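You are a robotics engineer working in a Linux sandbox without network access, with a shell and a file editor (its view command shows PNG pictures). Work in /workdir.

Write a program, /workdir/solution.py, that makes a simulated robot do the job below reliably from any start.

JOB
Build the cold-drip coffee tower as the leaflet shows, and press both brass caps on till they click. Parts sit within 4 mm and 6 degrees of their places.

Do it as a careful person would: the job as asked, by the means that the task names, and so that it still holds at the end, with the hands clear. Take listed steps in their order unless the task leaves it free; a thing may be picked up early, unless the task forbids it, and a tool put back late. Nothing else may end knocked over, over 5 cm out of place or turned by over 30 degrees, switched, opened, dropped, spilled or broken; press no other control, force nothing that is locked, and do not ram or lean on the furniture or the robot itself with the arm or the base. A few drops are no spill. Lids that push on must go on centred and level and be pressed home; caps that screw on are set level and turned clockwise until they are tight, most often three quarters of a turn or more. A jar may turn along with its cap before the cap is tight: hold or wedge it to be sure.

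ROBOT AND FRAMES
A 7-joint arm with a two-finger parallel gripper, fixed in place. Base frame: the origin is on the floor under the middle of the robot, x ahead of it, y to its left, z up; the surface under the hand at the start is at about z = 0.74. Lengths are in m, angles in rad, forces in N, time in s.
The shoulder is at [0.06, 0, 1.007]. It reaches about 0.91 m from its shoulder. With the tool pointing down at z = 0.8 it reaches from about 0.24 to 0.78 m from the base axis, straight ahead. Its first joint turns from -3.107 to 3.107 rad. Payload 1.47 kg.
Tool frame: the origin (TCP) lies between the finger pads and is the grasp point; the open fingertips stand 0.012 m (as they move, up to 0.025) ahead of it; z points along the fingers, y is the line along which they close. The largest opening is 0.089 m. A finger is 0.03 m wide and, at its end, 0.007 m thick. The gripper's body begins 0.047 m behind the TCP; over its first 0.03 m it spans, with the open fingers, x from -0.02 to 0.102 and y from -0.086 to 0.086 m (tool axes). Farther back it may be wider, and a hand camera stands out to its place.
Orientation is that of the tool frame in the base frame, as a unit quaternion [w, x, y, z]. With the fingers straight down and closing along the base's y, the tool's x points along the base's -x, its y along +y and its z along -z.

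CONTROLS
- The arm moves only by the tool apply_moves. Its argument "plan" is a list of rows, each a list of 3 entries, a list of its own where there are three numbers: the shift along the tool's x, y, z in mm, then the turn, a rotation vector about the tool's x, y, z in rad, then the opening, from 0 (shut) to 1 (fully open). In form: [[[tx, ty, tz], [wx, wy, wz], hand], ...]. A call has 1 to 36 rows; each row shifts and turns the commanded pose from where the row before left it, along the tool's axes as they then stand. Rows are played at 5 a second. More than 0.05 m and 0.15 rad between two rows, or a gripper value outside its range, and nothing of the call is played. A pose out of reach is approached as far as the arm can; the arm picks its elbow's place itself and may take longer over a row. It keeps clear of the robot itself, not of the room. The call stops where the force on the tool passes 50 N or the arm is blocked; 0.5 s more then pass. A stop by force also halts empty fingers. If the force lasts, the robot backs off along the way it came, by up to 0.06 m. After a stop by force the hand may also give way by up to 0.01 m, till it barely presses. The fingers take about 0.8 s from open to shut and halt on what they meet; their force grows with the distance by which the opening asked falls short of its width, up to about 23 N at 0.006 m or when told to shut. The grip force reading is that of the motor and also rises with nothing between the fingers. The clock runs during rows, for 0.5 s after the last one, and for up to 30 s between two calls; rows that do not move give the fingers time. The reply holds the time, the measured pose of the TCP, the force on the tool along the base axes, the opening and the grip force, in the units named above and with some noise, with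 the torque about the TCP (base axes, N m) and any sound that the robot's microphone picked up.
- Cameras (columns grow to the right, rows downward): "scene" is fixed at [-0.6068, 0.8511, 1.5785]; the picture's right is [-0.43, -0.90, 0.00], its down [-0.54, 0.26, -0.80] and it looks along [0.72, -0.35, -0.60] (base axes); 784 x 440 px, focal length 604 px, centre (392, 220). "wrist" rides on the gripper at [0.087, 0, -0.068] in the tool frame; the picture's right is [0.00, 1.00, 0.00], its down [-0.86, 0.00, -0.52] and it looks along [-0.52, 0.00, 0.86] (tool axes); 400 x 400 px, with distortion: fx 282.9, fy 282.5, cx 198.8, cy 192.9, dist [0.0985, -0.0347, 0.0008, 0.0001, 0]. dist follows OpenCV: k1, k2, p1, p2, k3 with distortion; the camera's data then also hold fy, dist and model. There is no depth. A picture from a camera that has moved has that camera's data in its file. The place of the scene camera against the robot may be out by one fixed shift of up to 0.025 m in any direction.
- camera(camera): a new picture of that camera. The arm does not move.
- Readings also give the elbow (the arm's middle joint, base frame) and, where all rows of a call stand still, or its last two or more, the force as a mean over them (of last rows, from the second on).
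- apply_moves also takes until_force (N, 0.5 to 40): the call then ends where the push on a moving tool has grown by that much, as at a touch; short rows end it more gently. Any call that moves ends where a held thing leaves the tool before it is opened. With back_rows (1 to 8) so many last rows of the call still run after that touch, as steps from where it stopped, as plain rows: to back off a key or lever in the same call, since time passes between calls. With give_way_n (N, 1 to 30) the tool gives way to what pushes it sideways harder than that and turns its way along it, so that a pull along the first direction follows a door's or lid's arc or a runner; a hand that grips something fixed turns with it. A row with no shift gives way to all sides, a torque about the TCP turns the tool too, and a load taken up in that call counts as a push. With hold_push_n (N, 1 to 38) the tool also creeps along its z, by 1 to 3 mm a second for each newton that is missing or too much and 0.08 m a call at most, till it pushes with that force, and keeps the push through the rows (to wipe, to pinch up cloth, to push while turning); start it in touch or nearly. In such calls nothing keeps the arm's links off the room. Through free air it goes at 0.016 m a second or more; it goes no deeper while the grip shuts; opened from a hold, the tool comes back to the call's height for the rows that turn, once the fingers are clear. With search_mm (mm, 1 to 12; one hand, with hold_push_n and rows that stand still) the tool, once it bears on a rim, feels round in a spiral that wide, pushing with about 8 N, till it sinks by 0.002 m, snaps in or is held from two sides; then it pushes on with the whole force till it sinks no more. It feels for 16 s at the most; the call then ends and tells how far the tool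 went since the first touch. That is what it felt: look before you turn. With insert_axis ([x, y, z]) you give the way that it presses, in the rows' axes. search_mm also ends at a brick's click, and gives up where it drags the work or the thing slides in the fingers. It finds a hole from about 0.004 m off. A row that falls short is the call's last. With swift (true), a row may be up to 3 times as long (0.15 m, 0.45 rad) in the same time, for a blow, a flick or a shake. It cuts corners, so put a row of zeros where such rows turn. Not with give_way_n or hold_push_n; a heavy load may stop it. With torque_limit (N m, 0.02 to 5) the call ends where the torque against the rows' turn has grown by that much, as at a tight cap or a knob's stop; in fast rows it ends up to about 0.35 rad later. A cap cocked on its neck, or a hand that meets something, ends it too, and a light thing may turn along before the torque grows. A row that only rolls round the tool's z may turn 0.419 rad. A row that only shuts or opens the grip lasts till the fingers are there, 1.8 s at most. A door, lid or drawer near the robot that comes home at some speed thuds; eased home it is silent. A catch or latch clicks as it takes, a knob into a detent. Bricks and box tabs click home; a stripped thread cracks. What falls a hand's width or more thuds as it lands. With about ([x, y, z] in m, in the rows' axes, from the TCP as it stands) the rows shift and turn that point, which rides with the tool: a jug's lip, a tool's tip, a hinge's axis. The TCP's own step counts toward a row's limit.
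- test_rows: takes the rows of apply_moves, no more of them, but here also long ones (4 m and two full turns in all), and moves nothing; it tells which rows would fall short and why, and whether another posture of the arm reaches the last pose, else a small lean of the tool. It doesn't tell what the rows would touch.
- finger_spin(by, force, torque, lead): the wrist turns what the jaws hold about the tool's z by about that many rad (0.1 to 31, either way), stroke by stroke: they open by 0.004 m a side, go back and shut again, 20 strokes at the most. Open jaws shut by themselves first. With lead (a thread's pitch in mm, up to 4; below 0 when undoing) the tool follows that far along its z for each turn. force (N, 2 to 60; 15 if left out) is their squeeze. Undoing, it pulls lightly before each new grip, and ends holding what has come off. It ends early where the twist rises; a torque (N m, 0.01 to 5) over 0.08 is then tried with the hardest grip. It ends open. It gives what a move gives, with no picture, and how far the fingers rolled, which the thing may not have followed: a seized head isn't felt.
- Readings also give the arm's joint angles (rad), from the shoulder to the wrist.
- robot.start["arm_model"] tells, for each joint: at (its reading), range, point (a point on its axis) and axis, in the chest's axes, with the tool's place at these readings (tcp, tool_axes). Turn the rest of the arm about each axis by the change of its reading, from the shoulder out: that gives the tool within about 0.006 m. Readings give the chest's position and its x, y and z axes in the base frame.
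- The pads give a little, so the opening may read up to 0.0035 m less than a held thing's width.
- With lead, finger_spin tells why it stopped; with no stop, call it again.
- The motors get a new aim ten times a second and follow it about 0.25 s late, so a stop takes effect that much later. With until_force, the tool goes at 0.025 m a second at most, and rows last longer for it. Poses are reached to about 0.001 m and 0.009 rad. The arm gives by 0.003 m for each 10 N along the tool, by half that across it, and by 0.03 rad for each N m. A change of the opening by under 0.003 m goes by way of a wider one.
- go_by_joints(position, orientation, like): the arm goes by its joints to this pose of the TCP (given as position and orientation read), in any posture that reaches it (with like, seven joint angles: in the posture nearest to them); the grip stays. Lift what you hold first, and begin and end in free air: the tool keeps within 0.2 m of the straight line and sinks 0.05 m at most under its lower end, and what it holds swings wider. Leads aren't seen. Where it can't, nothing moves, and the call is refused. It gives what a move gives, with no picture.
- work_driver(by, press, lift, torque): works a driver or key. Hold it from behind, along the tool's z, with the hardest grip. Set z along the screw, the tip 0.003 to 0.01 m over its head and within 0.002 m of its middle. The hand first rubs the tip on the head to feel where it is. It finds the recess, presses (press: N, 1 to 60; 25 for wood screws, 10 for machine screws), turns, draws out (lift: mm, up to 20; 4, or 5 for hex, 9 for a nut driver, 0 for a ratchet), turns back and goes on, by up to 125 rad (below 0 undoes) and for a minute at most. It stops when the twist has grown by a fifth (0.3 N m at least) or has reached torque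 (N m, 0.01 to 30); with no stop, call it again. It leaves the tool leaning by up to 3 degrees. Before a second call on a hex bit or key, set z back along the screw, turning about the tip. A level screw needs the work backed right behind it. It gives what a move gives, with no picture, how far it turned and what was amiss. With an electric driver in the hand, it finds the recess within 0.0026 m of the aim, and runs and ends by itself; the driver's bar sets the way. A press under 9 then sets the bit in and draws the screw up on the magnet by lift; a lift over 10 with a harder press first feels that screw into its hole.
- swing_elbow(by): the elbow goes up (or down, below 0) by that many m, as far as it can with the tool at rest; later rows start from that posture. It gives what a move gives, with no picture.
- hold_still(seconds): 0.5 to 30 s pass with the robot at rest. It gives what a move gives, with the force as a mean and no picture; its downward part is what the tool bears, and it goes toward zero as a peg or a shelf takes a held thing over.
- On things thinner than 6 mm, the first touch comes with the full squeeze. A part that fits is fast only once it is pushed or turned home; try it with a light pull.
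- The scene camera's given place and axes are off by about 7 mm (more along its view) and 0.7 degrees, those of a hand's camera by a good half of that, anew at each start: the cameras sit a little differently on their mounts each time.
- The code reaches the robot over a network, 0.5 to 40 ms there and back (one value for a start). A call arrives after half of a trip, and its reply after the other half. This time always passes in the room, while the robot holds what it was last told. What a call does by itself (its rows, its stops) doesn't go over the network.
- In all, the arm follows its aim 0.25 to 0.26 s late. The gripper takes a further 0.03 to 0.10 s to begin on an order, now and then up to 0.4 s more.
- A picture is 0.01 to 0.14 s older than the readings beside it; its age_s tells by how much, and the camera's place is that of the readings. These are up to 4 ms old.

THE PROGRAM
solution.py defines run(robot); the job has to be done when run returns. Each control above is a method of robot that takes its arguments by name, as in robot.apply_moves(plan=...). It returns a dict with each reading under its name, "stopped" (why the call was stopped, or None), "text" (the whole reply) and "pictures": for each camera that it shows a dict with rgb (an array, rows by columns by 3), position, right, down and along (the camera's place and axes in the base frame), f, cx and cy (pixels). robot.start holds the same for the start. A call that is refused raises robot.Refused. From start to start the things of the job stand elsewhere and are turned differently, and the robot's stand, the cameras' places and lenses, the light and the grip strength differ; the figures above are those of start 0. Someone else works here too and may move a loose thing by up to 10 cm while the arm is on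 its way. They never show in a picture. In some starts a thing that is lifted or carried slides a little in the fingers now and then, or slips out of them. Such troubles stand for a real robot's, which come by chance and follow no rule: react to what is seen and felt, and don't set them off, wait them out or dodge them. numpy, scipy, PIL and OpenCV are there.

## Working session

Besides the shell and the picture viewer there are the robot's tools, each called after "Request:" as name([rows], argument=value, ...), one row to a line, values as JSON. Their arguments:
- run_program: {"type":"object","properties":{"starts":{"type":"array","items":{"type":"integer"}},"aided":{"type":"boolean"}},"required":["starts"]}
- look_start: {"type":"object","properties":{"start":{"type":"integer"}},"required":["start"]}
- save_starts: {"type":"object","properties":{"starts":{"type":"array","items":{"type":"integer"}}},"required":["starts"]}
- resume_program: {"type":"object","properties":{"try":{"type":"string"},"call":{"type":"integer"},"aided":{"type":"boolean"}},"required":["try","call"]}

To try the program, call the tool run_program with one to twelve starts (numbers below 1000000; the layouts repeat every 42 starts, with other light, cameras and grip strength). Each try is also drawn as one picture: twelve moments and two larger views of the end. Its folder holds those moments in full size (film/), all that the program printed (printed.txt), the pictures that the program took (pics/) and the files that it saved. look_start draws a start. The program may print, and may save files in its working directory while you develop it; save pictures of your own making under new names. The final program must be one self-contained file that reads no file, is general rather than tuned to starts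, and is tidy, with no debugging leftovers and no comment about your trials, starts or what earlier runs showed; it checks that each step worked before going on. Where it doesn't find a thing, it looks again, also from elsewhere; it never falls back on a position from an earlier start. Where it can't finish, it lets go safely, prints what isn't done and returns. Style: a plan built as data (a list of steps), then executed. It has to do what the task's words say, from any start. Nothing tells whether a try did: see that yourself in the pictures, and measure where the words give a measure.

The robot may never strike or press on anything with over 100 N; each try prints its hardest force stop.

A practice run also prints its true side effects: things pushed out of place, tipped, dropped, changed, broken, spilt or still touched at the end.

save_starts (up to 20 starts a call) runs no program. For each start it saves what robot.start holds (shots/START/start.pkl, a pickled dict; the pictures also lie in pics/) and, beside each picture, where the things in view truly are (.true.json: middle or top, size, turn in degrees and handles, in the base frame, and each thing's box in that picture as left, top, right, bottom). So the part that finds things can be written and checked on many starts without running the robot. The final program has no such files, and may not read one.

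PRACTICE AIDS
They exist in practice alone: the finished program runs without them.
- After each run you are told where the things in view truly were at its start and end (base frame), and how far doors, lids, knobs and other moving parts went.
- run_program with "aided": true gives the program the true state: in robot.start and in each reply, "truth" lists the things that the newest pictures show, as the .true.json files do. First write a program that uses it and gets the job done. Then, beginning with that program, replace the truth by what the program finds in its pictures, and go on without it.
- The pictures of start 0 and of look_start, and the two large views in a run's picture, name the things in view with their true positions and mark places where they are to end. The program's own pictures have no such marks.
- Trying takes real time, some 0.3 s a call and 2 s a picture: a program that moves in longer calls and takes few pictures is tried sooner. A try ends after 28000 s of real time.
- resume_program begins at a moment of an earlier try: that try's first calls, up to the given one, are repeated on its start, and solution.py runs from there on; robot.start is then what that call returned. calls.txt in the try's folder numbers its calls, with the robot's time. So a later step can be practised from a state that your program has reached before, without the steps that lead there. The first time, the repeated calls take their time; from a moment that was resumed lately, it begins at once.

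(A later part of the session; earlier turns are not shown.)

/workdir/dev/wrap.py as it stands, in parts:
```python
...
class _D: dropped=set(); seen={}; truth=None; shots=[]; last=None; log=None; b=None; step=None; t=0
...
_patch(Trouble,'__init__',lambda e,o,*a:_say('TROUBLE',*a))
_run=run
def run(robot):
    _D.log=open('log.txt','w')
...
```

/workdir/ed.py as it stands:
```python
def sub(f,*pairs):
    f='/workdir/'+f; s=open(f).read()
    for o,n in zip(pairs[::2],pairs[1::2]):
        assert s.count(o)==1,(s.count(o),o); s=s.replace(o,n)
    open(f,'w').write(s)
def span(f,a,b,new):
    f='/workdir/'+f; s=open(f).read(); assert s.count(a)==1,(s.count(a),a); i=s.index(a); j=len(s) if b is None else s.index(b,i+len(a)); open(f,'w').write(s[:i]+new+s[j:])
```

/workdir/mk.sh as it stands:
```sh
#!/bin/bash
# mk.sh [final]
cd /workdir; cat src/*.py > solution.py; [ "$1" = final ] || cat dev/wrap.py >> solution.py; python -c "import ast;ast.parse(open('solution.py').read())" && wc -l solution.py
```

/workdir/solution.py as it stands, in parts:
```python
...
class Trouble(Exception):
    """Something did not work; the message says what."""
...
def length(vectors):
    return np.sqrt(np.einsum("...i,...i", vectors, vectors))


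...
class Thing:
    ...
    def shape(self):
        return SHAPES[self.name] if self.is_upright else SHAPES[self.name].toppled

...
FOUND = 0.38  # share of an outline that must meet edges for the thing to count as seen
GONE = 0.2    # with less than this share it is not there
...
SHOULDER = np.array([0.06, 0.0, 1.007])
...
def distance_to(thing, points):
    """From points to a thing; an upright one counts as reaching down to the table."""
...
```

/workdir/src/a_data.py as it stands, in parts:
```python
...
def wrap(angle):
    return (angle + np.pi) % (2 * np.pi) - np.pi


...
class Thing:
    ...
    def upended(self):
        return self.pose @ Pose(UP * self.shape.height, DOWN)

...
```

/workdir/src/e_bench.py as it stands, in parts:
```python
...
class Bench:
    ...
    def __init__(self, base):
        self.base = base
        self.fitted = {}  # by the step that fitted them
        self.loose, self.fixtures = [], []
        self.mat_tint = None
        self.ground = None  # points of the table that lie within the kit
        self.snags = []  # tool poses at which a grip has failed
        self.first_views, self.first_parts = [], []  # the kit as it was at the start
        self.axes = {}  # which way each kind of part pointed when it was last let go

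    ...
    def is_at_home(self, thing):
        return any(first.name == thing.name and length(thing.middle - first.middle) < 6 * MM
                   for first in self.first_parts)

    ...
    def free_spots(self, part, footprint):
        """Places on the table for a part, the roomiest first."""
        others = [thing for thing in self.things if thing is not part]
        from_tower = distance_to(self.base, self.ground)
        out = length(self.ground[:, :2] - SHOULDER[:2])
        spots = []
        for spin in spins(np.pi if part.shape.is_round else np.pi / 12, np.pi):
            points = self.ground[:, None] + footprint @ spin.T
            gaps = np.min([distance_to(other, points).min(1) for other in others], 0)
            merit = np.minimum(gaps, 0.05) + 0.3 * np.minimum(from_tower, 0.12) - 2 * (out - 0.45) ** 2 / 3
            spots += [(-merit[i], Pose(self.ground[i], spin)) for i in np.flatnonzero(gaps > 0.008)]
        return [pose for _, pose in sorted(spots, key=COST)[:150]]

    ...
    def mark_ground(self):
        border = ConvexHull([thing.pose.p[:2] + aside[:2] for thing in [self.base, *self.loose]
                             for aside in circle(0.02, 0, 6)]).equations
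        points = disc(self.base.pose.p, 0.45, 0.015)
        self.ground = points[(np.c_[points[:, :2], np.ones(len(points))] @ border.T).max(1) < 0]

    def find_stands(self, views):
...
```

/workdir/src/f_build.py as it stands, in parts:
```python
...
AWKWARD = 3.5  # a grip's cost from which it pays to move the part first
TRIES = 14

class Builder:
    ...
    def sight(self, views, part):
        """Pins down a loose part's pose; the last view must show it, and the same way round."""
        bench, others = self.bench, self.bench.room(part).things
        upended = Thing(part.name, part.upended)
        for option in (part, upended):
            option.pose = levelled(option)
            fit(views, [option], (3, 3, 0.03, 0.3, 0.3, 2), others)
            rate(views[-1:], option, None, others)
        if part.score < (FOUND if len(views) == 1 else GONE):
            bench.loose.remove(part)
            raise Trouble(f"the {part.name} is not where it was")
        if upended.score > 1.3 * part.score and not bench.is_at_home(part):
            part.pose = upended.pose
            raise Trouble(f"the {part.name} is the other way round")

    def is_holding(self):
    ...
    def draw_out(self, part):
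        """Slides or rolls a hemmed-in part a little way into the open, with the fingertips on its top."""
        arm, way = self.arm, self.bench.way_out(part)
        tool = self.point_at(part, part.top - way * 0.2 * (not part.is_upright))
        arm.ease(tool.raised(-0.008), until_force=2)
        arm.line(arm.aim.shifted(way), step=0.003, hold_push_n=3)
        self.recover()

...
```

View /workdir/v/a.png

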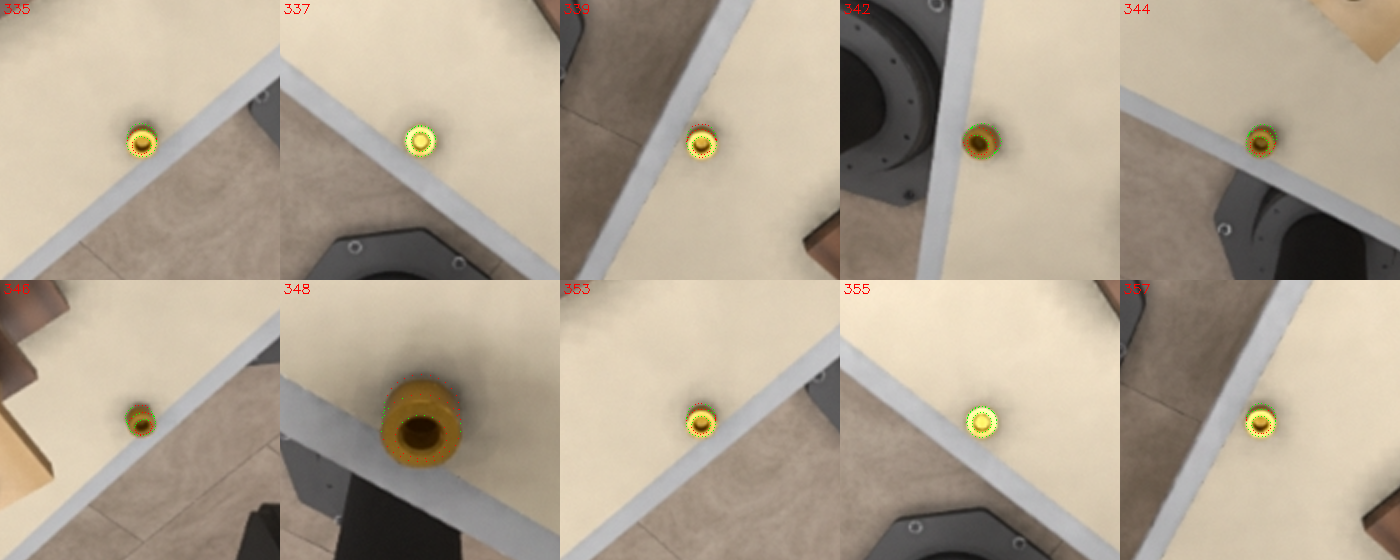

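```bash
cd /workdir && export OMP_NUM_THREADS=1 && python - <<'E'
from ed import *
sub('src/f_build.py','''        if part.score < (FOUND if len(views) == 1 else GONE):
            bench.loose.remove(part)
            raise Trouble(f"the {part.name} is not where it was")
        if upended.score > 1.3 * part.score and not bench.is_at_home(part):
            part.pose = upended.pose
            raise Trouble(f"the {part.name} is the other way round")
''','''        if upended.score > max(FOUND, 1.3 * part.score) and not bench.is_at_home(part):
            part.pose = upended.pose
            raise Trouble(f"the {part.name} is the other way round")
        if part.score < (FOUND if len(views) == 1 else GONE):
            bench.loose.remove(part)
            raise Trouble(f"the {part.name} is not where it was")
''','TRIES = 14','TRIES = 24')
sub('src/e_bench.py','''        self.ground = None  # points of the table that lie within the kit
''','''        self.ground = self.insets = None  # points of the table within the kit, and how far within
''','''            merit = np.minimum(gaps, 0.05) + 0.3 * np.minimum(from_tower, 0.12) - 2 * (out - 0.45) ** 2 / 3
''','''            merit = np.minimum(gaps, 0.05) + setting
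''','''        from_tower = distance_to(self.base, self.ground)
        out = length(self.ground[:, :2] - SHOULDER[:2])
''','''        setting = (0.3 * np.minimum(distance_to(self.base, self.ground), 0.12) + np.minimum(self.insets, 0.06)
                   - 2 / 3 * (length(self.ground[:, :2] - SHOULDER[:2]) - 0.45) ** 2)
''','''        self.ground = points[(np.c_[points[:, :2], np.ones(len(points))] @ border.T).max(1) < 0]
''','''        insets = -(points[:, :2] @ border[:, :2].T + border[:, 2]).max(1)
        self.ground, self.insets = points[insets > 0], insets[insets > 0]
''')
E
grep -n "is_at_home" src/*.py | cut -c1-150; ./mk.sh; echo "_DROP={'beaker':.3,'dark post':.25,'pale post':.15,'dripper':.4,'water flask':.3,'brass cap':.6,'dark shelf':.5,'pale shelf':.5,'grounds cup':.3,'mesh filter':.8,'drip ring':.8,'flask lid':.9}" >> solution.py
```

```text
src/e_bench.py:75:    def is_at_home(self, thing):
src/e_bench.py:81:        return not self.is_at_home(thing) and outline_match(self.first_views, [thing])[0] > 0.6 * thing.score
src/f_build.py:189:        if upended.score > max(FOUND, 1.3 * part.score) and not bench.is_at_home(part):
src/f_build.py:345:            if part.name == "beaker" and abs(part.pose.R[2, 2]) > UPRIGHT and not bench.is_at_home(part):
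1931 solution.py
```

```bash
cd /workdir && export OMP_NUM_THREADS=1 && python - <<'E'
from ed import *
sub('src/f_build.py','and not bench.is_at_home(part):\n            part.pose = upended.pose','and part.shape.is_round and part.name != "beaker":\n            part.pose = upended.pose')
E
cat > inj.sh <<'E'
#!/bin/bash
cd /workdir; ./mk.sh; echo "_DROP={'beaker':.3,'dark post':.25,'pale post':.15,'dripper':.4,'water flask':.3,'brass cap':.6,'dark shelf':.5,'pale shelf':.5,'grounds cup':.3,'mesh filter':.8,'drip ring':.8,'flask lid':.9}" >> solution.py
E
chmod +x inj.sh; ./inj.sh
```

```text
1931 solution.py
```

Request:
run_program(starts=[1016,1017,1018,1019,1020,1021], aided=true)

```text
start 1016: the program ran to its end; ended at 1176 s after 551 calls; force stops 0; side effects: none; picture: runs/018_start1016/film.png
truly, at the start (base frame, m): tower base middle [0.4, 0.495, 0.764], turned -43.0 degrees; coffee beaker middle [0.219, 0.526, 0.781], turned 22.0 degrees; dark post middle [0.546, 0.299, 0.809], turned -48.0 degrees; pale post middle [0.621, 0.365, 0.8], turned -48.0 degrees; dark post middle [0.583, 0.332, 0.809], turned -48.0 degrees; pale post middle [0.658, 0.398, 0.8], turned -48.0 degrees; dark shelf middle [0.248, 0.651, 0.759], turned -36.0 degrees; pale shelf middle [0.405, 0.694, 0.755], turned 142.0 degrees; grounds cup middle [0.464, 0.216, 0.769], turned -101.0 degrees; mesh filter middle [0.295, 0.446, 0.756], turned -171.0 degrees; drip ring middle [0.377, 0.36, 0.75], turned -45.0 degrees; brass dripper middle [0.611, 0.462, 0.76], turned -49.0 degrees; water flask middle [0.479, 0.337, 0.779], turned 125.0 degrees; flask lid middle [0.17, 0.595, 0.755], turned -45.0 degrees; brass cap middle [0.492, 0.551, 0.75],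 turned -178.0 degrees; brass cap middle [0.322, 0.286, 0.75], turned 169.0 degrees
truly, at the end (base frame, m): tower base middle [0.399, 0.495, 0.764], turned -43.0 degrees; coffee beaker middle [0.4, 0.495, 0.799], turned 9.0 degrees; pale post middle [0.35, 0.539, 0.916], turned -50.0 degrees; dark post middle [0.448, 0.45, 0.826], turned -50.0 degrees; pale post middle [0.467, 0.346, 0.753], turned 122.0 degrees; dark shelf middle [0.399, 0.494, 0.86], turned 137.0 degrees; pale shelf middle [0.408, 0.705, 0.754], turned 137.0 degrees; grounds cup middle [0.398, 0.494, 0.874], turned -83.0 degrees; drip ring middle [0.398, 0.494, 0.903], turned 26.0 degrees; brass dripper middle [0.611, 0.462, 0.76], turned -49.0 degrees; water flask middle [0.491, 0.312, 0.779], turned 137.0 degrees; flask lid middle [0.17, 0.595, 0.755], turned -45.0 degrees; brass cap middle [0.4, 0.284, 0.75], turned 92.0 degrees; brass cap middle [0.322, 0.286, 0.75], turned 169.0 degrees
the pale shelf is not where it was
the pale shelf did not come up: stopped in row 4: the held thing left the tool; the commanded pose is now the measured one
the dark post will not go onto its seat
the arm was stopped on its way: the held thing left the tool
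the arm was stopped on its way: the held thing left the tool
the arm was stopped on its way: the held thing left the tool
the arm was stopped on its way: the held thing left the tool
the pale post slipped out of the fingers
the pale post can't be reached
the pale post can't be reached
the pale post can't be reached
the pale post can't be reached
the pale post can't be reached
the pale post can't be reached
the pale post can't be reached
the pale post can't be reached
the pale post can't be reached
the pale post can't be reached
not done: fit pale post
not done: fit pale shelf
not done: fit brass cap
not done: press brass cap
not done: fit brass cap
not done: press brass cap
not done: fit dripper
not done: fit water flask
not done: fit flask lid
t 1176.4 pics 158 cpu 362

start 1017: the program ran to its end; ended at 4134 s after 1355 calls; force stops 0; side effects: none; picture: runs/018_start1017/film.png
truly, at the start (base frame, m): tower base middle [0.298, 0.538, 0.764], turned -38.0 degrees; coffee beaker middle [0.289, 0.36, 0.781], turned -62.0 degrees; dark post middle [0.464, 0.332, 0.809], turned -49.0 degrees; pale post middle [0.539, 0.398, 0.8], turned -49.0 degrees; dark post middle [0.501, 0.365, 0.809], turned -49.0 degrees; pale post middle [0.576, 0.431, 0.8], turned -49.0 degrees; dark shelf middle [0.142, 0.695, 0.759], turned -46.0 degrees; pale shelf middle [0.209, 0.759, 0.759], turned -46.0 degrees; grounds cup middle [0.167, 0.452, 0.769], turned 36.0 degrees; mesh filter middle [0.378, 0.676, 0.756], turned 27.0 degrees; drip ring middle [0.395, 0.278, 0.75], turned -127.0 degrees; brass dripper middle [0.107, 0.533, 0.76], turned 137.0 degrees; water flask middle [0.427, 0.403, 0.779], turned 34.0 degrees; flask lid middle [0.053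, 0.662, 0.755], turned -124.0 degrees; brass cap middle [0.233, 0.329, 0.75], turned 135.0 degrees; brass cap middle [0.327, 0.258, 0.75], turned 108.0 degrees
truly, at the end (base frame, m): tower base middle [0.298, 0.538, 0.764], turned -38.0 degrees; coffee beaker middle [0.298, 0.539, 0.799], turned -49.0 degrees; dark post middle [0.439, 0.391, 0.82], turned -33.0 degrees; pale post middle [0.539, 0.398, 0.8], turned -49.0 degrees; dark post middle [0.246, 0.578, 0.826], turned -16.0 degrees; pale post middle [0.576, 0.431, 0.8], turned -49.0 degrees; dark shelf middle [0.142, 0.695, 0.759], turned -46.0 degrees; pale shelf middle [0.209, 0.759, 0.759], turned -46.0 degrees; grounds cup middle [0.167, 0.452, 0.769], turned 36.0 degrees; mesh filter middle [0.378, 0.676, 0.756], turned 27.0 degrees; drip ring middle [0.395, 0.278, 0.75], turned -127.0 degrees; brass dripper middle [0.107, 0.533, 0.76], turned 137.0 degrees; water flask middle [0.427, 0.403, 0.779], turned 34.0 degrees; flask lid middle [0.053, 0.662, 0.755], turned -124.0 degrees; brass cap middle [0.233, 0.329, 0.75], turned 135.0 degrees; brass cap middle [0.327, 0.258, 0.75], turned 108.0 degrees
the arm was stopped on its way: the held thing left the tool
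the beaker is not where it was
the arm was stopped on its way: the held thing left the tool
no dark post is in sight
no dark post is in sight
no dark post is in sight
no dark post is in sight
no dark post is in sight
no dark post is in sight
no dark post is in sight
no dark post is in sight
no dark post is in sight
no dark post is in sight
no dark post is in sight
no dark post is in sight
not done: fit dark post
not done: fit dark shelf
not done: fit grounds cup
not done: fit mesh filter
not done: fit drip ring
not done: fit pale post
not done: fit pale post
not done: fit pale shelf
not done: fit brass cap
not done: press brass cap
not done: fit brass cap
not done: press brass cap
not done: fit dripper
not done: fit water flask
not done: fit flask lid
t 4133.9 pics 608 cpu 2210

start 1018: the program ran to its end; ended at 3055 s after 1079 calls; force stops 0; side effects: none; picture: runs/018_start1018/film.png
truly, at the start (base frame, m): tower base middle [0.308, 0.47, 0.764], turned -45.0 degrees; coffee beaker middle [0.188, 0.333, 0.781], turned 37.0 degrees; dark post middle [0.478, 0.27, 0.809], turned -44.0 degrees; pale post middle [0.548, 0.342, 0.8], turned -44.0 degrees; dark post middle [0.513, 0.306, 0.809], turned -44.0 degrees; pale post middle [0.583, 0.378, 0.8], turned -44.0 degrees; dark shelf middle [0.092, 0.567, 0.747], turned 136.0 degrees; pale shelf middle [0.217, 0.698, 0.759], turned 128.0 degrees; grounds cup middle [0.115, 0.412, 0.769], turned 91.0 degrees; mesh filter middle [0.236, 0.397, 0.756], turned -73.0 degrees; drip ring middle [0.288, 0.284, 0.75], turned -72.0 degrees; brass dripper middle [0.364, 0.199, 0.76], turned -111.0 degrees; water flask middle [0.317, 0.607, 0.779], turned 54.0 degrees; flask lid middle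 [0.027, 0.512, 0.755], turned 163.0 degrees; brass cap middle [0.437, 0.397, 0.75], turned 53.0 degrees; brass cap middle [0.396, 0.337, 0.75], turned 84.0 degrees
truly, at the end (base frame, m): tower base middle [0.308, 0.47, 0.764], turned -45.0 degrees; coffee beaker middle [0.307, 0.47, 0.798], turned 32.0 degrees; dark post middle [0.261, 0.517, 0.826], turned -8.0 degrees; pale post middle [0.261, 0.517, 0.917], turned -50.0 degrees; dark post middle [0.354, 0.423, 0.826], turned -56.0 degrees; pale post middle [0.354, 0.424, 0.916], turned -138.0 degrees; dark shelf middle [0.308, 0.47, 0.859], turned -45.0 degrees; pale shelf middle [0.308, 0.47, 0.951], turned 136.0 degrees; grounds cup middle [0.308, 0.471, 0.874], turned 70.0 degrees; mesh filter middle [0.308, 0.471, 0.885], turned 142.0 degrees; drip ring middle [0.309, 0.47, 0.903], turned -57.0 degrees; brass dripper middle [0.308, 0.471, 0.955], turned 61.0 degrees; water flask middle [0.308, 0.47, 0.998], turned -126.0 degrees; flask lid middle [0.308, 0.47, 1.042], turned -4.0 degrees; brass cap middle [0.261, 0.517, 0.967], turned 126.0 degrees; brass cap middle [0.354, 0.423, 0.966], turned -99.0 degrees
the arm was stopped on its way: the held thing left the tool
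the arm was stopped on its way: the held thing left the tool
the arm was stopped on its way: the held thing left the tool
the arm was stopped on its way: the held thing left the tool
the arm was stopped on its way: the held thing left the tool
the brass cap can't be reached
the brass cap is the other way round
the brass cap is not where it was
the brass cap is not where it was
the brass cap is not where it was
the brass cap is not where it was
the brass cap is not where it was
the brass cap is not where it was
the arm was stopped on its way: the held thing left the tool
the arm was stopped on its way: the held thing left the tool
the arm was stopped on its way: the held thing left the tool
the arm was stopped on its way: the held thing left the tool
the flask lid is not where it was
the flask lid is not where it was
t 3055.4 pics 294 cpu 1348

start 1019: the program ran to its end; ended at 1386 s after 510 calls; force stops 0; side effects: cd carafe broken; picture: runs/018_start1019/film.png
truly, at the start (base frame, m): tower base middle [0.324, 0.479, 0.764], turned -50.0 degrees; coffee beaker middle [0.077, 0.48, 0.781], turned -102.0 degrees; dark post middle [0.439, 0.275, 0.809], turned -41.0 degrees; pale post middle [0.505, 0.35, 0.8], turned -41.0 degrees; dark post middle [0.472, 0.312, 0.809], turned -41.0 degrees; pale post middle [0.539, 0.387, 0.8], turned -41.0 degrees; dark shelf middle [0.135, 0.602, 0.759], turned 99.0 degrees; pale shelf middle [0.206, 0.685, 0.759], turned -48.0 degrees; grounds cup middle [0.201, 0.414, 0.769], turned -63.0 degrees; mesh filter middle [0.215, 0.315, 0.756], turned 148.0 degrees; drip ring middle [0.363, 0.189, 0.75], turned 109.0 degrees; brass dripper middle [0.499, 0.229, 0.759], turned -78.0 degrees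; water flask middle [0.656, 0.386, 0.777], turned 75.0 degrees; flask lid middle [-0.001, 0.553, 0.755], turned -47.0 degrees; brass cap middle [0.262, 0.359, 0.75], turned 37.0 degrees; brass cap middle [0.46, 0.393, 0.75], turned -27.0 degrees
truly, at the end (base frame, m): tower base middle [0.324, 0.479, 0.764], turned -50.0 degrees; coffee beaker middle [-7.74, -5.174, -59.969], turned 158.0 degrees; dark post middle [0.439, 0.275, 0.809], turned -41.0 degrees; pale post middle [0.505, 0.35, 0.8], turned -41.0 degrees; dark post middle [0.472, 0.312, 0.809], turned -41.0 degrees; pale post middle [0.539, 0.387, 0.8], turned -41.0 degrees; dark shelf middle [0.135, 0.602, 0.759], turned 99.0 degrees; pale shelf middle [0.206, 0.685, 0.759], turned -48.0 degrees; grounds cup middle [0.201, 0.414, 0.769], turned -63.0 degrees; mesh filter middle [0.215, 0.315, 0.756], turned 148.0 degrees; drip ring middle [0.363, 0.189, 0.75], turned 109.0 degrees; brass dripper middle [0.499, 0.229, 0.759], turned -78.0 degrees; water flask middle [0.656, 0.386, 0.777], turned 75.0 degrees; flask lid middle [-0.001, 0.553, 0.755], turned -47.0 degrees; brass cap middle [0.262, 0.359, 0.75], turned 37.0 degrees; brass cap middle [0.46, 0.393, 0.75], turned -27.0 degrees
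the arm was stopped on its way: the held thing left the tool
no beaker is in sight
no beaker is in sight
no beaker is in sight
the beaker is not where it was
the beaker can't be reached
the beaker can't be reached
the beaker can't be reached
the beaker can't be reached
the beaker can't be reached
the beaker can't be reached
the beaker can't be reached
not done: fit beaker
not done: fit dark post
not done: fit dark post
not done: fit dark shelf
not done: fit grounds cup
not done: fit mesh filter
not done: fit drip ring
not done: fit pale post
not done: fit pale post
not done: fit pale shelf
not done: fit brass cap
not done: press brass cap
not done: fit brass cap
not done: press brass cap
not done: fit dripper
not done: fit water flask
not done: fit flask lid
t 1385.6 pics 227 cpu 612

start 1020: the program ran to its end; ended at 5148 s after 1382 calls; force stops 0; side effects: cd cup on the floor; picture: runs/018_start1020/film.png
truly, at the start (base frame, m): tower base middle [0.405, 0.472, 0.764], turned -44.0 degrees; coffee beaker middle [0.063, 0.496, 0.78], turned 48.0 degrees; dark post middle [0.528, 0.337, 0.809], turned -53.0 degrees; pale post middle [0.608, 0.396, 0.8], turned -53.0 degrees; dark post middle [0.568, 0.367, 0.809], turned -53.0 degrees; pale post middle [0.648, 0.426, 0.8], turned -53.0 degrees; dark shelf middle [0.221, 0.619, 0.759], turned -43.0 degrees; pale shelf middle [0.284, 0.686, 0.759], turned -43.0 degrees; grounds cup middle [0.206, 0.429, 0.769], turned 62.0 degrees; mesh filter middle [0.445, 0.293, 0.756], turned -176.0 degrees; drip ring middle [0.309, 0.302, 0.75], turned 152.0 degrees; brass dripper middle [0.474, 0.562, 0.76], turned 174.0 degrees; water flask middle [0.402, 0.211, 0.779], turned -114.0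 degrees; flask lid middle [0.162, 0.528, 0.755], turned -99.0 degrees; brass cap middle [0.314, 0.402, 0.75], turned -157.0 degrees; brass cap middle [0.242, 0.361, 0.75], turned -177.0 degrees
truly, at the end (base frame, m): tower base middle [0.405, 0.472, 0.764], turned -44.0 degrees; coffee beaker middle [0.406, 0.473, 0.799], turned 74.0 degrees; dark post middle [0.452, 0.426, 0.826], turned -48.0 degrees; pale post middle [0.607, 0.396, 0.8], turned -53.0 degrees; dark post middle [0.357, 0.518, 0.826], turned -38.0 degrees; pale post middle [0.647, 0.426, 0.8], turned -53.0 degrees; dark shelf middle [0.405, 0.473, 0.859], turned 136.0 degrees; pale shelf middle [0.284, 0.686, 0.759], turned -43.0 degrees; mesh filter middle [0.445, 0.293, 0.756], turned -176.0 degrees; drip ring middle [0.309, 0.302, 0.75], turned 152.0 degrees; brass dripper middle [0.474, 0.562, 0.76], turned 174.0 degrees; water flask middle [0.402, 0.211, 0.779], turned -114.0 degrees; flask lid middle [0.162, 0.528, 0.755], turned -99.0 degrees; brass cap middle [0.314, 0.402, 0.75], turned -157.0 degrees; brass cap middle [0.242, 0.361, 0.75], turned -177.0 degrees
the arm was stopped on its way: the held thing left the tool
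no grounds cup is in sight
no grounds cup is in sight
no grounds cup is in sight
no grounds cup is in sight
no grounds cup is in sight
no grounds cup is in sight
no grounds cup is in sight
no grounds cup is in sight
no grounds cup is in sight
no grounds cup is in sight
no grounds cup is in sight
not done: fit grounds cup
not done: fit mesh filter
not done: fit drip ring
not done: fit pale post
not done: fit pale post
not done: fit pale shelf
not done: fit brass cap
not done: press brass cap
not done: fit brass cap
not done: press brass cap
not done: fit dripper
not done: fit water flask
not done: fit flask lid
t 5148.3 pics 642 cpu 3350

start 1021: the program ran to its end; ended at 1235 s after 545 calls; force stops 0; side effects: none; picture: runs/018_start1021/film.png
truly, at the start (base frame, m): tower base middle [0.328, 0.44, 0.764], turned -141.0 degrees; coffee beaker middle [0.121, 0.418, 0.781], turned 0.0 degrees; dark post middle [0.509, 0.216, 0.809], turned -46.0 degrees; pale post middle [0.582, 0.286, 0.8], turned -46.0 degrees; dark post middle [0.545, 0.251, 0.809], turned -46.0 degrees; pale post middle [0.618, 0.32, 0.8], turned -46.0 degrees; dark shelf middle [0.198, 0.572, 0.759], turned -70.0 degrees; pale shelf middle [0.27, 0.657, 0.757], turned 132.0 degrees; grounds cup middle [0.166, 0.333, 0.769], turned -136.0 degrees; mesh filter middle [0.259, 0.294, 0.756], turned 159.0 degrees; drip ring middle [0.331, 0.205, 0.75], turned 112.0 degrees; brass dripper middle [0.414, 0.371, 0.76], turned -52.0 degrees; water flask middle [0.42, 0.27, 0.779], turned -145.0 degrees; flask lid middle [0.045, 0.516, 0.755], turned 69.0 degrees; brass cap middle [0.395, 0.123, 0.75], turned -142.0 degrees; brass cap middle [0.464, 0.175, 0.75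], turned -85.0 degrees
truly, at the end (base frame, m): tower base middle [0.328, 0.44, 0.764], turned -141.0 degrees; coffee beaker middle [0.328, 0.441, 0.799], turned -21.0 degrees; dark post middle [0.38, 0.481, 0.826], turned -7.0 degrees; pale post middle [0.38, 0.481, 0.916], turned -48.0 degrees; dark post middle [0.277, 0.399, 0.826], turned 33.0 degrees; pale post middle [0.276, 0.399, 0.917], turned -94.0 degrees; dark shelf middle [0.329, 0.441, 0.859], turned -142.0 degrees; pale shelf middle [0.329, 0.439, 0.952], turned -141.0 degrees; grounds cup middle [0.329, 0.44, 0.874], turned -156.0 degrees; drip ring middle [0.33, 0.44, 0.903], turned 131.0 degrees; water flask middle [0.42, 0.27, 0.779], turned -145.0 degrees; flask lid middle [0.045, 0.516, 0.755], turned 69.0 degrees; brass cap middle [0.428, 0.264, 0.769], turned -141.0 degrees; brass cap middle [0.38, 0.481, 0.966], turned -97.0 degrees
the arm was stopped on its way: the held thing left the tool
the arm was stopped on its way: the held thing left the tool
the arm was stopped on its way: the held thing left the tool
the arm was stopped on its way: the held thing left the tool
the arm was stopped on its way: the held thing left the tool
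the arm was stopped on its way: the held thing left the tool
the brass cap can't be reached
the brass cap can't be reached
the brass cap can't be reached
the brass cap can't be reached
the brass cap can't be reached
the brass cap can't be reached
the brass cap can't be reached
the brass cap can't be reached
the brass cap can't be reached
the brass cap can't be reached
the brass cap can't be reached
the brass cap can't be reached
not done: fit brass cap
not done: press brass cap
not done: fit dripper
not done: fit water flask
not done: fit flask lid
t 1234.6 pics 167 cpu 478
```

```bash
cd /workdir; python - <<'E'
from ed import *
sub('dev/wrap.py',"_run=run\n","""_print=print
def print(*a,**k):
    if k or not isinstance(a[0],Exception) and not (str(a[0]).startswith('not done') and _D.seen.setdefault('nd',a[0])!=a[0]): _print(*a,**k)
_run=run
""")
E
cat > sumlog.sh <<'E'
#!/bin/bash
for d in runs/$1*; do echo "-- $d"; grep -h -E "TROUBLE|TRUTH MOVED|REFUSED|Error|INJECT|FELT|LOWER.*False|draw_out.*hold" $d/log.txt | sed -E 's/ p=.*HEARD/ HEARD/; s/TRUTH MOVED/>/; s/TROUBLE/!/; s/the arm was stopped on its way: stopped in row [0-9]+: the held.*/REAL SLIP/; s/the arm was stopped on its way: //; s/; the comm.*//; s/\. +/ /g; s/\.\]/]/; s/^ *([0-9]+)\.[0-9] +/\1 /' | grep -v "! the held thing left the tool" | uniq -f1 | head -${2:-8} | cut -c1-110; done
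E
./sumlog.sh 018 34
```

```text
-- runs/018_start1016
78 ! the pale shelf is not where it was
113 ! the pale shelf did not come up: stopped in row 4: the held thing left the tool
221 LOWER dark post False [ 1.3 -0.5  4.7]
229 LOWER dark post False [ 0.1  0.6 26.7]
237 LOWER dark post False [ 0 0.8 27.5]
244 LOWER dark post False [ 0.9  1.1 25.9]
252 LOWER dark post False [ 0.2  1.2 26 ]
259 LOWER dark post False [-0.2 -1.2 27.8]
267 LOWER dark post False [ 0.1  0.8 26.3]
268 ! the dark post will not go onto its seat
356 INJECT dark post 3 12
460 INJECT dark shelf 4 33
565 INJECT mesh filter 2 30
638 INJECT drip ring 1 20
734 #385 > dark shelf to [396 496 860] tilt 0
734 #385 > mesh filter to [395 497 886] tilt 0
742 #390 > grounds cup to [402 498 875] tilt 6
742 #390 > mesh filter to [402 499 886] tilt 6
742 #390 > drip ring to [404 500 904] tilt 6
744 ! the pale post slipped out of the fingers
745 #392 > pale post to [459 461 955] tilt 25
747 #393 > pale post to [453 377 753] tilt 90
884 #424 > water flask to [487 316 779] tilt 1
887 #424 draw_out<fit<attempt n=9 p=[461.4 358.8 807.1] err=[-1 4.2 -5.4] 0.3d F=[-1 0.6  1 ] w=0.0/0 {'hold_p
931 #442 > pale post to [458 367 752] tilt 90
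933 #442 draw_out<fit<attempt n=9 p=[458.5 356.4 789.9] err=[ 1.2  1.2 -1.6] 0.3d F=[-0.5  0.7  1.4] w=0.0/0 {
959 #453 > pale post to [460 362 753] tilt 90
962 #454 > pale post to [468 344 752] tilt 90
962 #454 > water flask to [492 307 780] tilt 7
965 #454 draw_out<fit<attempt n=9 p=[456.8 355.4 786.5] err=[0.7 0.8 1.4] 0.6d F=[-3.5  0.2  6.1] w=0.2/0 {'ho
966 #456 > water flask to [491 312 779] tilt 0
982 ! the pale post can't be reached
-- runs/018_start1017
82 INJECT beaker 7 13
253 FELT beaker s=0.69 at [307.3 336.1 779.1] tilt 179.9 dT=[ 0.3  0.1 -0.9] tiltT=180
370 #132 > beaker to [374 361 781] tilt 0
382 FELT beaker s=0.68 at [309.4 334.4 779.9] tilt 0.8 dT=[-64.6 -26.6  -1.1] tiltT=0
386 ! the beaker is not where it was
428 FELT beaker s=0.74 at [374.1 361.7 779.8] tilt 0.3 dT=[ 0.1  0.7 -1.2] tiltT=0
469 INJECT dark post 5 17
844 ! no dark post is in sight
-- runs/018_start1018
105 INJECT dark post 8 17
266 INJECT dark post 1 7
374 INJECT grounds cup 2 14
562 INJECT pale shelf 1 18
633 INJECT brass cap 10 22
711 ! the brass cap can't be reached
784 ! the brass cap is the other way round
905 ! the brass cap is not where it was
1227 INJECT brass cap 0 14
1285 INJECT dripper 3 19
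1541 INJECT water flask 8 28
1678 INJECT flask lid 8 21
2667 ! the flask lid is not where it was
-- runs/018_start1019
77 INJECT beaker 3 15
369 ! no beaker is in sight
1270 ! the beaker is not where it was
1285 ! the beaker can't be reached
-- runs/018_start1020
198 INJECT grounds cup 2 14
724 ! no grounds cup is in sight
-- runs/018_start1021
108 INJECT dark post 9 15
362 INJECT dark shelf 3 19
488 INJECT drip ring 2 14
585 INJECT pale post 9 22
669 INJECT pale shelf 2 24
739 INJECT brass cap 10 19
1011 ! the brass cap can't be reached
```

```bash
cd /workdir && L=runs/018_start1016/log.txt; awk '$1>=70 && $1<=238' $L | grep -v -E " look |look_from_above|let_go|lower.*n=[23] |near " | cut -c1-175 | sed -E "s/\{'until_force': ([0-9]+)\}/u\1/; s/<fit|<attempt//g" | awk '$1<135 || $1>195' | head -50
```

```text
  78.0 #25 go_over<travel<pick n=32 p=[405.9 690.6 829. ] err=[-0.1  1.1  1.6] 0.2d F=[-0.  -0.1 -0.5] w=88.6/89    
  78.0 TROUBLE the pale shelf is not where it was
  80.5 #28 rise<recover n=5 p=[404.  686.3 868.4] err=[-0.  -0.3  0.9] 0.0d F=[ 0.6 -0.9 -0.9] w=88.6/89    
  82.7 #29 rise<take_stock<recover n=8 p=[396.3 670.6 940.1] err=[-0.5 -1.6  0.1] 0.0d F=[0.4 0.4 0.3] w=88.6/89    
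  92.4     LEAD r=0.04 c=3 pale shelf s=0.96 at [404.5 693.4 755.2] tilt 5.6 dT=[-0.5 -0.6  0.2] tiltT=5
  92.4 == fit beaker 0
  92.4     TAKE pale shelf cost 8.8/7.0 [-18.   -2.9  21.6] [16.  0.] lean -0.10 w 68 spare 11 yaw -1.8
 105.2 #36 go_over<travel<pick n=31 p=[387.9 703.  830.3] err=[-2.1  1.4  2.8] 0.2d F=[ 0.1  0.2 -0.5] w=88.6/89    
 105.2     fit sight pale shelf moved [0.  0.5 0. ] [ 0.2 -0.1  0.1] s=0.94/0.80 tilt 5.6 dT=[-0.5 -0.1  0.2] tiltT=5
 105.2     fit sight pale shelf moved [0. 0. 0.] [0. 0. 0.] s=0.00/0.00 tilt 174.4 dT=[-0.5 -0.6  0.2] tiltT=5
 106.5 #38 pick<move_aside<fetch_early n=2 p=[388.  703.  830.3] err=[-1.4  1.   1.9] 0.2d F=[-0.   0.2 -0.2] w=67.9/68    
 109.5 #39 pick<move_aside<fetch_early n=12 p=[390.3 702.5 776.5] err=[ 0.3  0.4 -0. ] 0.1d F=[-0.9 -0.2 -0.4] w=67.9/68 u4   
 109.5     fit sight pale shelf moved [ 0.1 -0.1  0. ] [ 0.5 -0.3 -0.1] s=0.94/1.59 tilt 5.5 dT=[-0.4 -0.2  0.2] tiltT=5
 109.5     fit sight pale shelf moved [0. 0. 0.] [0. 0. 0.] s=0.00/0.00 tilt 174.4 dT=[-0.5 -0.1  0.2] tiltT=5
 110.7 #41 pick<move_aside<fetch_early n=3 p=[390.8 700.9 771.8] err=[ 1.  -0.6 -0.8] 0.4d F=[ 0.4 -0.1 -0.3] w=67.9/68 u4   
 111.8 #42 pick<move_aside<fetch_early n=2 p=[390.7 701.3 773. ] err=[ 0.9 -0.2  0.4] 0.4d F=[-0.2 -0.1  0.9] w=57.2/0    
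 113.8 #43 pick<move_aside<fetch_early n=4 p=[390.2 701.4 808.2] err=[ 0.4 -0.1  0.6] 0.4d F=[-0.2  1.1 -0.2] w=0.1/0  stopped in row 4: the held thing left the tool  
 113.8 TROUBLE the pale shelf did not come up: stopped in row 4: the held thing left the tool; the commanded pose is now the measured one
 116.3 #45 rise<recover n=5 p=[391.3 701.  847.6] err=[ 1.1 -0.3 -0.5] 0.0d F=[-0.4  0.3  0.1] w=0.1/0    
 118.8 #46 rise<take_stock<recover n=10 p=[387.2 694.7 940.7] err=[0.1 0.7 0.7] 0.2d F=[-0.5  0.   1.2] w=88.8/89    
 128.5     LEAD r=0.04 c=3 pale shelf s=0.66 at [407.7 704.2 754.8] tilt 18.2 dT=[-0.3 -0.8  0.8] tiltT=18
 128.5     LEAD r=0.04 c=3 pale shelf s=0.30 at [373.7 735.9 756. ] tilt 17.7 dT=[-34.3  30.9   2. ] tiltT=18
 128.5 == fit beaker 0
 128.5     TAKE brass cap cost 0.2/0.0 [ 0.   0.  28.5] [0. 0.] lean 0.00 w 34 spare 25 yaw 0.5
 134.9 #53 go_over<travel<pick n=14 p=[489.3 550.4 826.6] err=[-3.  -0.8  0.9] 0.2d F=[ 0.1  0.5 -0.7] w=88.8/89    
 134.9     fit sight brass cap moved [ 0.2 -0.5  0. ] [ 0. -0.  0.] s=0.76/0.85 tilt 0.0 dT=[ 0.4 -0.3 -0.1] tiltT=0
 134.9     fit sight brass cap moved [ 0.5  1.9 -0. ] [-0. -0. -0.] s=0.50/0.68 tilt 180.0 dT=[ 0.7  2.2 -0.1] tiltT=0
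 195.8     SEATED beaker s=0.90 at [400.5 495.4 798.4] tilt 0.0 dT=[-0.5  0.4 -0.6] tiltT=0 off [ 1.1  0.8 -0. ]
 195.8 == fit dark post 1
 195.8     TAKE dark post cost 0.2/0.0 [ 0.  0. 87.] [0. 0.] lean 0.00 w 34 spare 101 yaw -0.0
 200.3 #91 go_over<travel<pick n=9 p=[585.6 330.6 914.1] err=[ 2.7 -1.2 -1.1] 0.2d F=[ 0.6 -0.4 -0.2] w=88.9/89    
 200.3     fit sight dark post moved [ 0.4 -0.   0. ] [ 0.2 -0.2  0. ] s=0.79/0.87 tilt 0.3 dT=[ 0.4 -0.2  0.4] tiltT=0
 200.3     fit sight dark post moved [-0.  -0.2 -0. ] [-0.  -0.1 -0. ] s=0.43/0.65 tilt 179.9 dT=[-0.  -0.4  0.4] tiltT=0
 201.9 #93 pick n=2 p=[585.5 330.6 914.3] err=[ 1.8 -0.9 -0.5] 0.1d F=[-0.1 -0.1 -0.2] w=33.9/34    
 205.6 #94 pick n=16 p=[584.5 332.3 839.7] err=[ 1.2  0.5 -0.7] 0.1d F=[ 0.1  0.1 -0.3] w=33.9/34 u4   
 205.6     fit sight dark post moved [-0.  -0.1  0. ] [ 0.2 -0.3  0. ] s=0.83/1.47 tilt 0.4 dT=[ 0.4 -0.3  0.4] tiltT=0
 205.6     fit sight dark post moved [-0.5 -0.4  0. ] [-0.1 -0.1 -0. ] s=0.55/1.11 tilt 179.9 dT=[-0.1 -0.5  0.4] tiltT=0
 206.6 #96 pick n=2 p=[581.9 331.3 836.2] err=[-0.4  0.1 -0.6] 0.4d F=[-0.2  0.1  0.6] w=33.9/34 u4   
 208.0 #97 pick n=2 p=[581.9 331.3 836.1] err=[-0.4  0.1 -0.7] 0.3d F=[-0.1  0.1  0. ] w=21.4/0    
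 209.3 #98 pick n=4 p=[582.5 329.5 870.1] err=[ 0.2 -1.7 -1.7] 0.3d F=[ 0.1 -0.2  0.6] w=21.4/0    
 213.1 #99 go_over<travel<seat_held n=16 p=[350.2 540.  892.8] err=[-0.   1.7 -1.3] 0.3d F=[ 0.   0.2 -0.6] w=21.4/0    
 213.1     HELD dark post moved [ 0.8 -0.  16.3] [ 0.   0.7 -0. ] s=0.60/0.70 tilt 0.9 dT=[1.  1.4 4.8] tiltT=0
 213.1     fit follow_tower base moved [ 0.3 -0.1  0. ] [0.  0.  0.2] s=0.84/1.30 tilt 0.0 dT=[-0.4 -0.5  0.4] tiltT=0
 215.0 #101 lower<seat_held n=1 p=[350.  538.5 897.6] err=[-0.6  0.2 -0.8] 0.2d F=[ 0.  -0.2 -0.8] w=21.4/0 u5   
 220.2 #104 lower<seat_held n=17 p=[351.4 538.4 873.1] err=[-0.3 -0.3 15. ] 0.3d F=[-0.2  1.3 -0.2] w=21.4/0 u5 stopped in row 13: TOUCH  
 221.8 #105 lower<seat_held n=8 p=[351.9 537.8 873.1] err=[ 0.5 -0.6 14.7] 0.3d F=[-0.8  1.9  0.2] w=21.4/0 u8 stopped in row 5: TOUCH  
 221.8     LOWER dark post False [ 1.3 -0.5  4.7]
 223.9 #106 seat_held n=8 p=[351.4 537.2 909.5] err=[ 0.1 -0.9 -0.9] 0.2d F=[ 1.3 -0.7 -0.4] w=21.4/0 u10   
 225.1 #107 go_over<travel<seat_held n=3 p=[350.9 537.9 909.5] err=[ 0.3 -0.4 -0.9] 0.2d F=[-0.3 -0.4 -0. ] w=21.4/0    
 225.1     HELD dark post moved [-4.8 -1.3 16.3] [ 0.9 -4.1  0.1] s=0.59/0.70 tilt 4.8 dT=[-0.2 -0.8  4.3] tiltT=2
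```

```bash
cd /workdir && L=runs/018_start1016/log.txt; awk '$1>=712 && $1<=748' $L | grep -v -E " look |look_from_above|let_go|near " | cut -c1-200 | sed -E "s/\{'until_force': ([0-9]+)\}/u\1/; s/<fit|<attempt//g" | head -30
```

```text
 712.4 #371 lower<seat_held n=2 p=[351.5 538.6 965.7] err=[-0.3  0.4  0. ] 0.3d F=[ 0.6  1.4 -0.6] w=22.3/0 u5   
 715.9 #372 lower<seat_held n=16 p=[352.3 539.9 944.2] err=[ 0.9  1.6 10.2] 0.1d F=[ 0.3 -0.5  1.5] w=22.3/0 u5 stopped in row 15: TOUCH  
 715.9     LOWER pale post True [1.2 1.2 0.2]
 720.2     SEATED pale post s=0.81 at [350.8 538.3 916.4] tilt 0.0 dT=[-0.2 -0.7  0.4] tiltT=0 off [ 0.5 -0.1  0. ]
 720.2 == fit pale post -1
 720.2     TAKE pale post cost 1.1/0.4 [-2.1  0.  78.9] [ 0.  -8.6] lean 0.15 w 34 spare 43 yaw -0.1
 726.0 #377 go_over<travel<pick n=14 p=[655.5 395.1 898. ] err=[ 0.1 -2.2  0.8] 0.2d F=[0.  0.5 0.1] w=88.7/89    
 726.0     fit sight pale post moved [ 0.1 -0.6 -0. ] [-0.  -0.3  0. ] s=0.64/0.86 tilt 0.3 dT=[-0.6 -0.2  0.4] tiltT=0
 726.0     fit sight pale post moved [-0.2 -0.7 -0. ] [-0.2 -0.1 -0. ] s=0.53/0.68 tilt 179.8 dT=[-0.8 -0.4  0.4] tiltT=0
 727.6 #379 pick n=2 p=[655.5 395.1 898.3] err=[ 0.  -1.5  0.8] 0.2d F=[-0.1  0.1  0.2] w=34.1/34    
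 731.2 #380 pick n=15 p=[656.4 397.2 831.1] err=[ 0.9  0.5 -1.2] 0.3d F=[ 1.2  0.1 -0.3] w=34.1/34 u4   
 731.2     fit sight pale post moved [-0.1 -0.1  0. ] [ 0.2 -0.4  0. ] s=0.78/1.71 tilt 0.4 dT=[-0.6 -0.3  0.4] tiltT=0
 731.2     fit sight pale post moved [-0.3 -0.2 -0. ] [-0.1 -0.1  0. ] s=0.61/1.35 tilt 179.9 dT=[-0.8 -0.4  0.4] tiltT=0
 732.2 #382 pick n=2 p=[655.4 395.5 828.8] err=[ 0.7 -0.8 -0.4] 0.3d F=[ 0.   0.1 -0.8] w=34.1/34 u4   
 733.5 #383 pick n=2 p=[654.9 396.  828.6] err=[ 0.2 -0.3 -0.6] 0.2d F=[-0.1 -0.1 -0.1] w=21.7/0    
 734.9 #384 pick n=4 p=[655.6 395.1 863. ] err=[ 0.9 -1.2 -1.2] 0.2d F=[ 0.1 -0.3  0.5] w=16.6/0    
 734.9 #385 TRUTH MOVED dark shelf to [396. 496. 860.] tilt 0
 734.9 #385 TRUTH MOVED mesh filter to [395. 497. 886.] tilt 0
 737.9 #385 go_over<travel<seat_held n=12 p=[448.1 445.8 984.4] err=[ 2.1 -1.8 -0.2] 0.5d F=[ 1.1 -1.4 -0.3] w=9.8/0    
 737.9     HELD pale post moved [-17.6   0.   11.5] [ -0.  -14.8   0. ] s=0.32/0.36 tilt 15.0 dT=[-6.6 -3.4 18.5] tiltT=6
 737.9     fit follow_tower base moved [-0.   0.2  0. ] [0.  0.  0.1] s=0.43/2.01 tilt 0.0 dT=[-0.1 -1.1  0.4] tiltT=0
 740.4 #387 lower<seat_held n=3 p=[439.4 442.2 986. ] err=[-0.8  0.6 -0.8] 0.1d F=[-0.4 -0.8  0.8] w=9.8/0 u5   
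 741.4 #388 lower<seat_held n=2 p=[440.3 441.1 984.3] err=[-0.7  0.2 -0.3] 0.3d F=[-0.7  0.  -1. ] w=9.8/0 u5   
 742.3 #389 lower<seat_held n=2 p=[439.6 442.1 980.7] err=[-1.3  0.7 -0.5] 0.4d F=[ 0.  -0.3 -1.1] w=9.8/0 u5   
 742.3 #390 TRUTH MOVED grounds cup to [402. 498. 875.] tilt 6
 742.3 #390 TRUTH MOVED mesh filter to [402. 499. 886.] tilt 6
 742.3 #390 TRUTH MOVED drip ring to [404. 500. 904.] tilt 6
 744.5 #390 lower<seat_held n=16 p=[440.7 442.6 971.5] err=[-0.9  1.8 22.2] 0.5d F=[-1.8 -0.2  1. ] w=9.8/0 u5 stopped in row 9: TOUCH  
 744.5 TROUBLE the pale post slipped out of the fingers
 745.5 #392 TRUTH MOVED pale post to [459. 461. 955.] tilt 25
```

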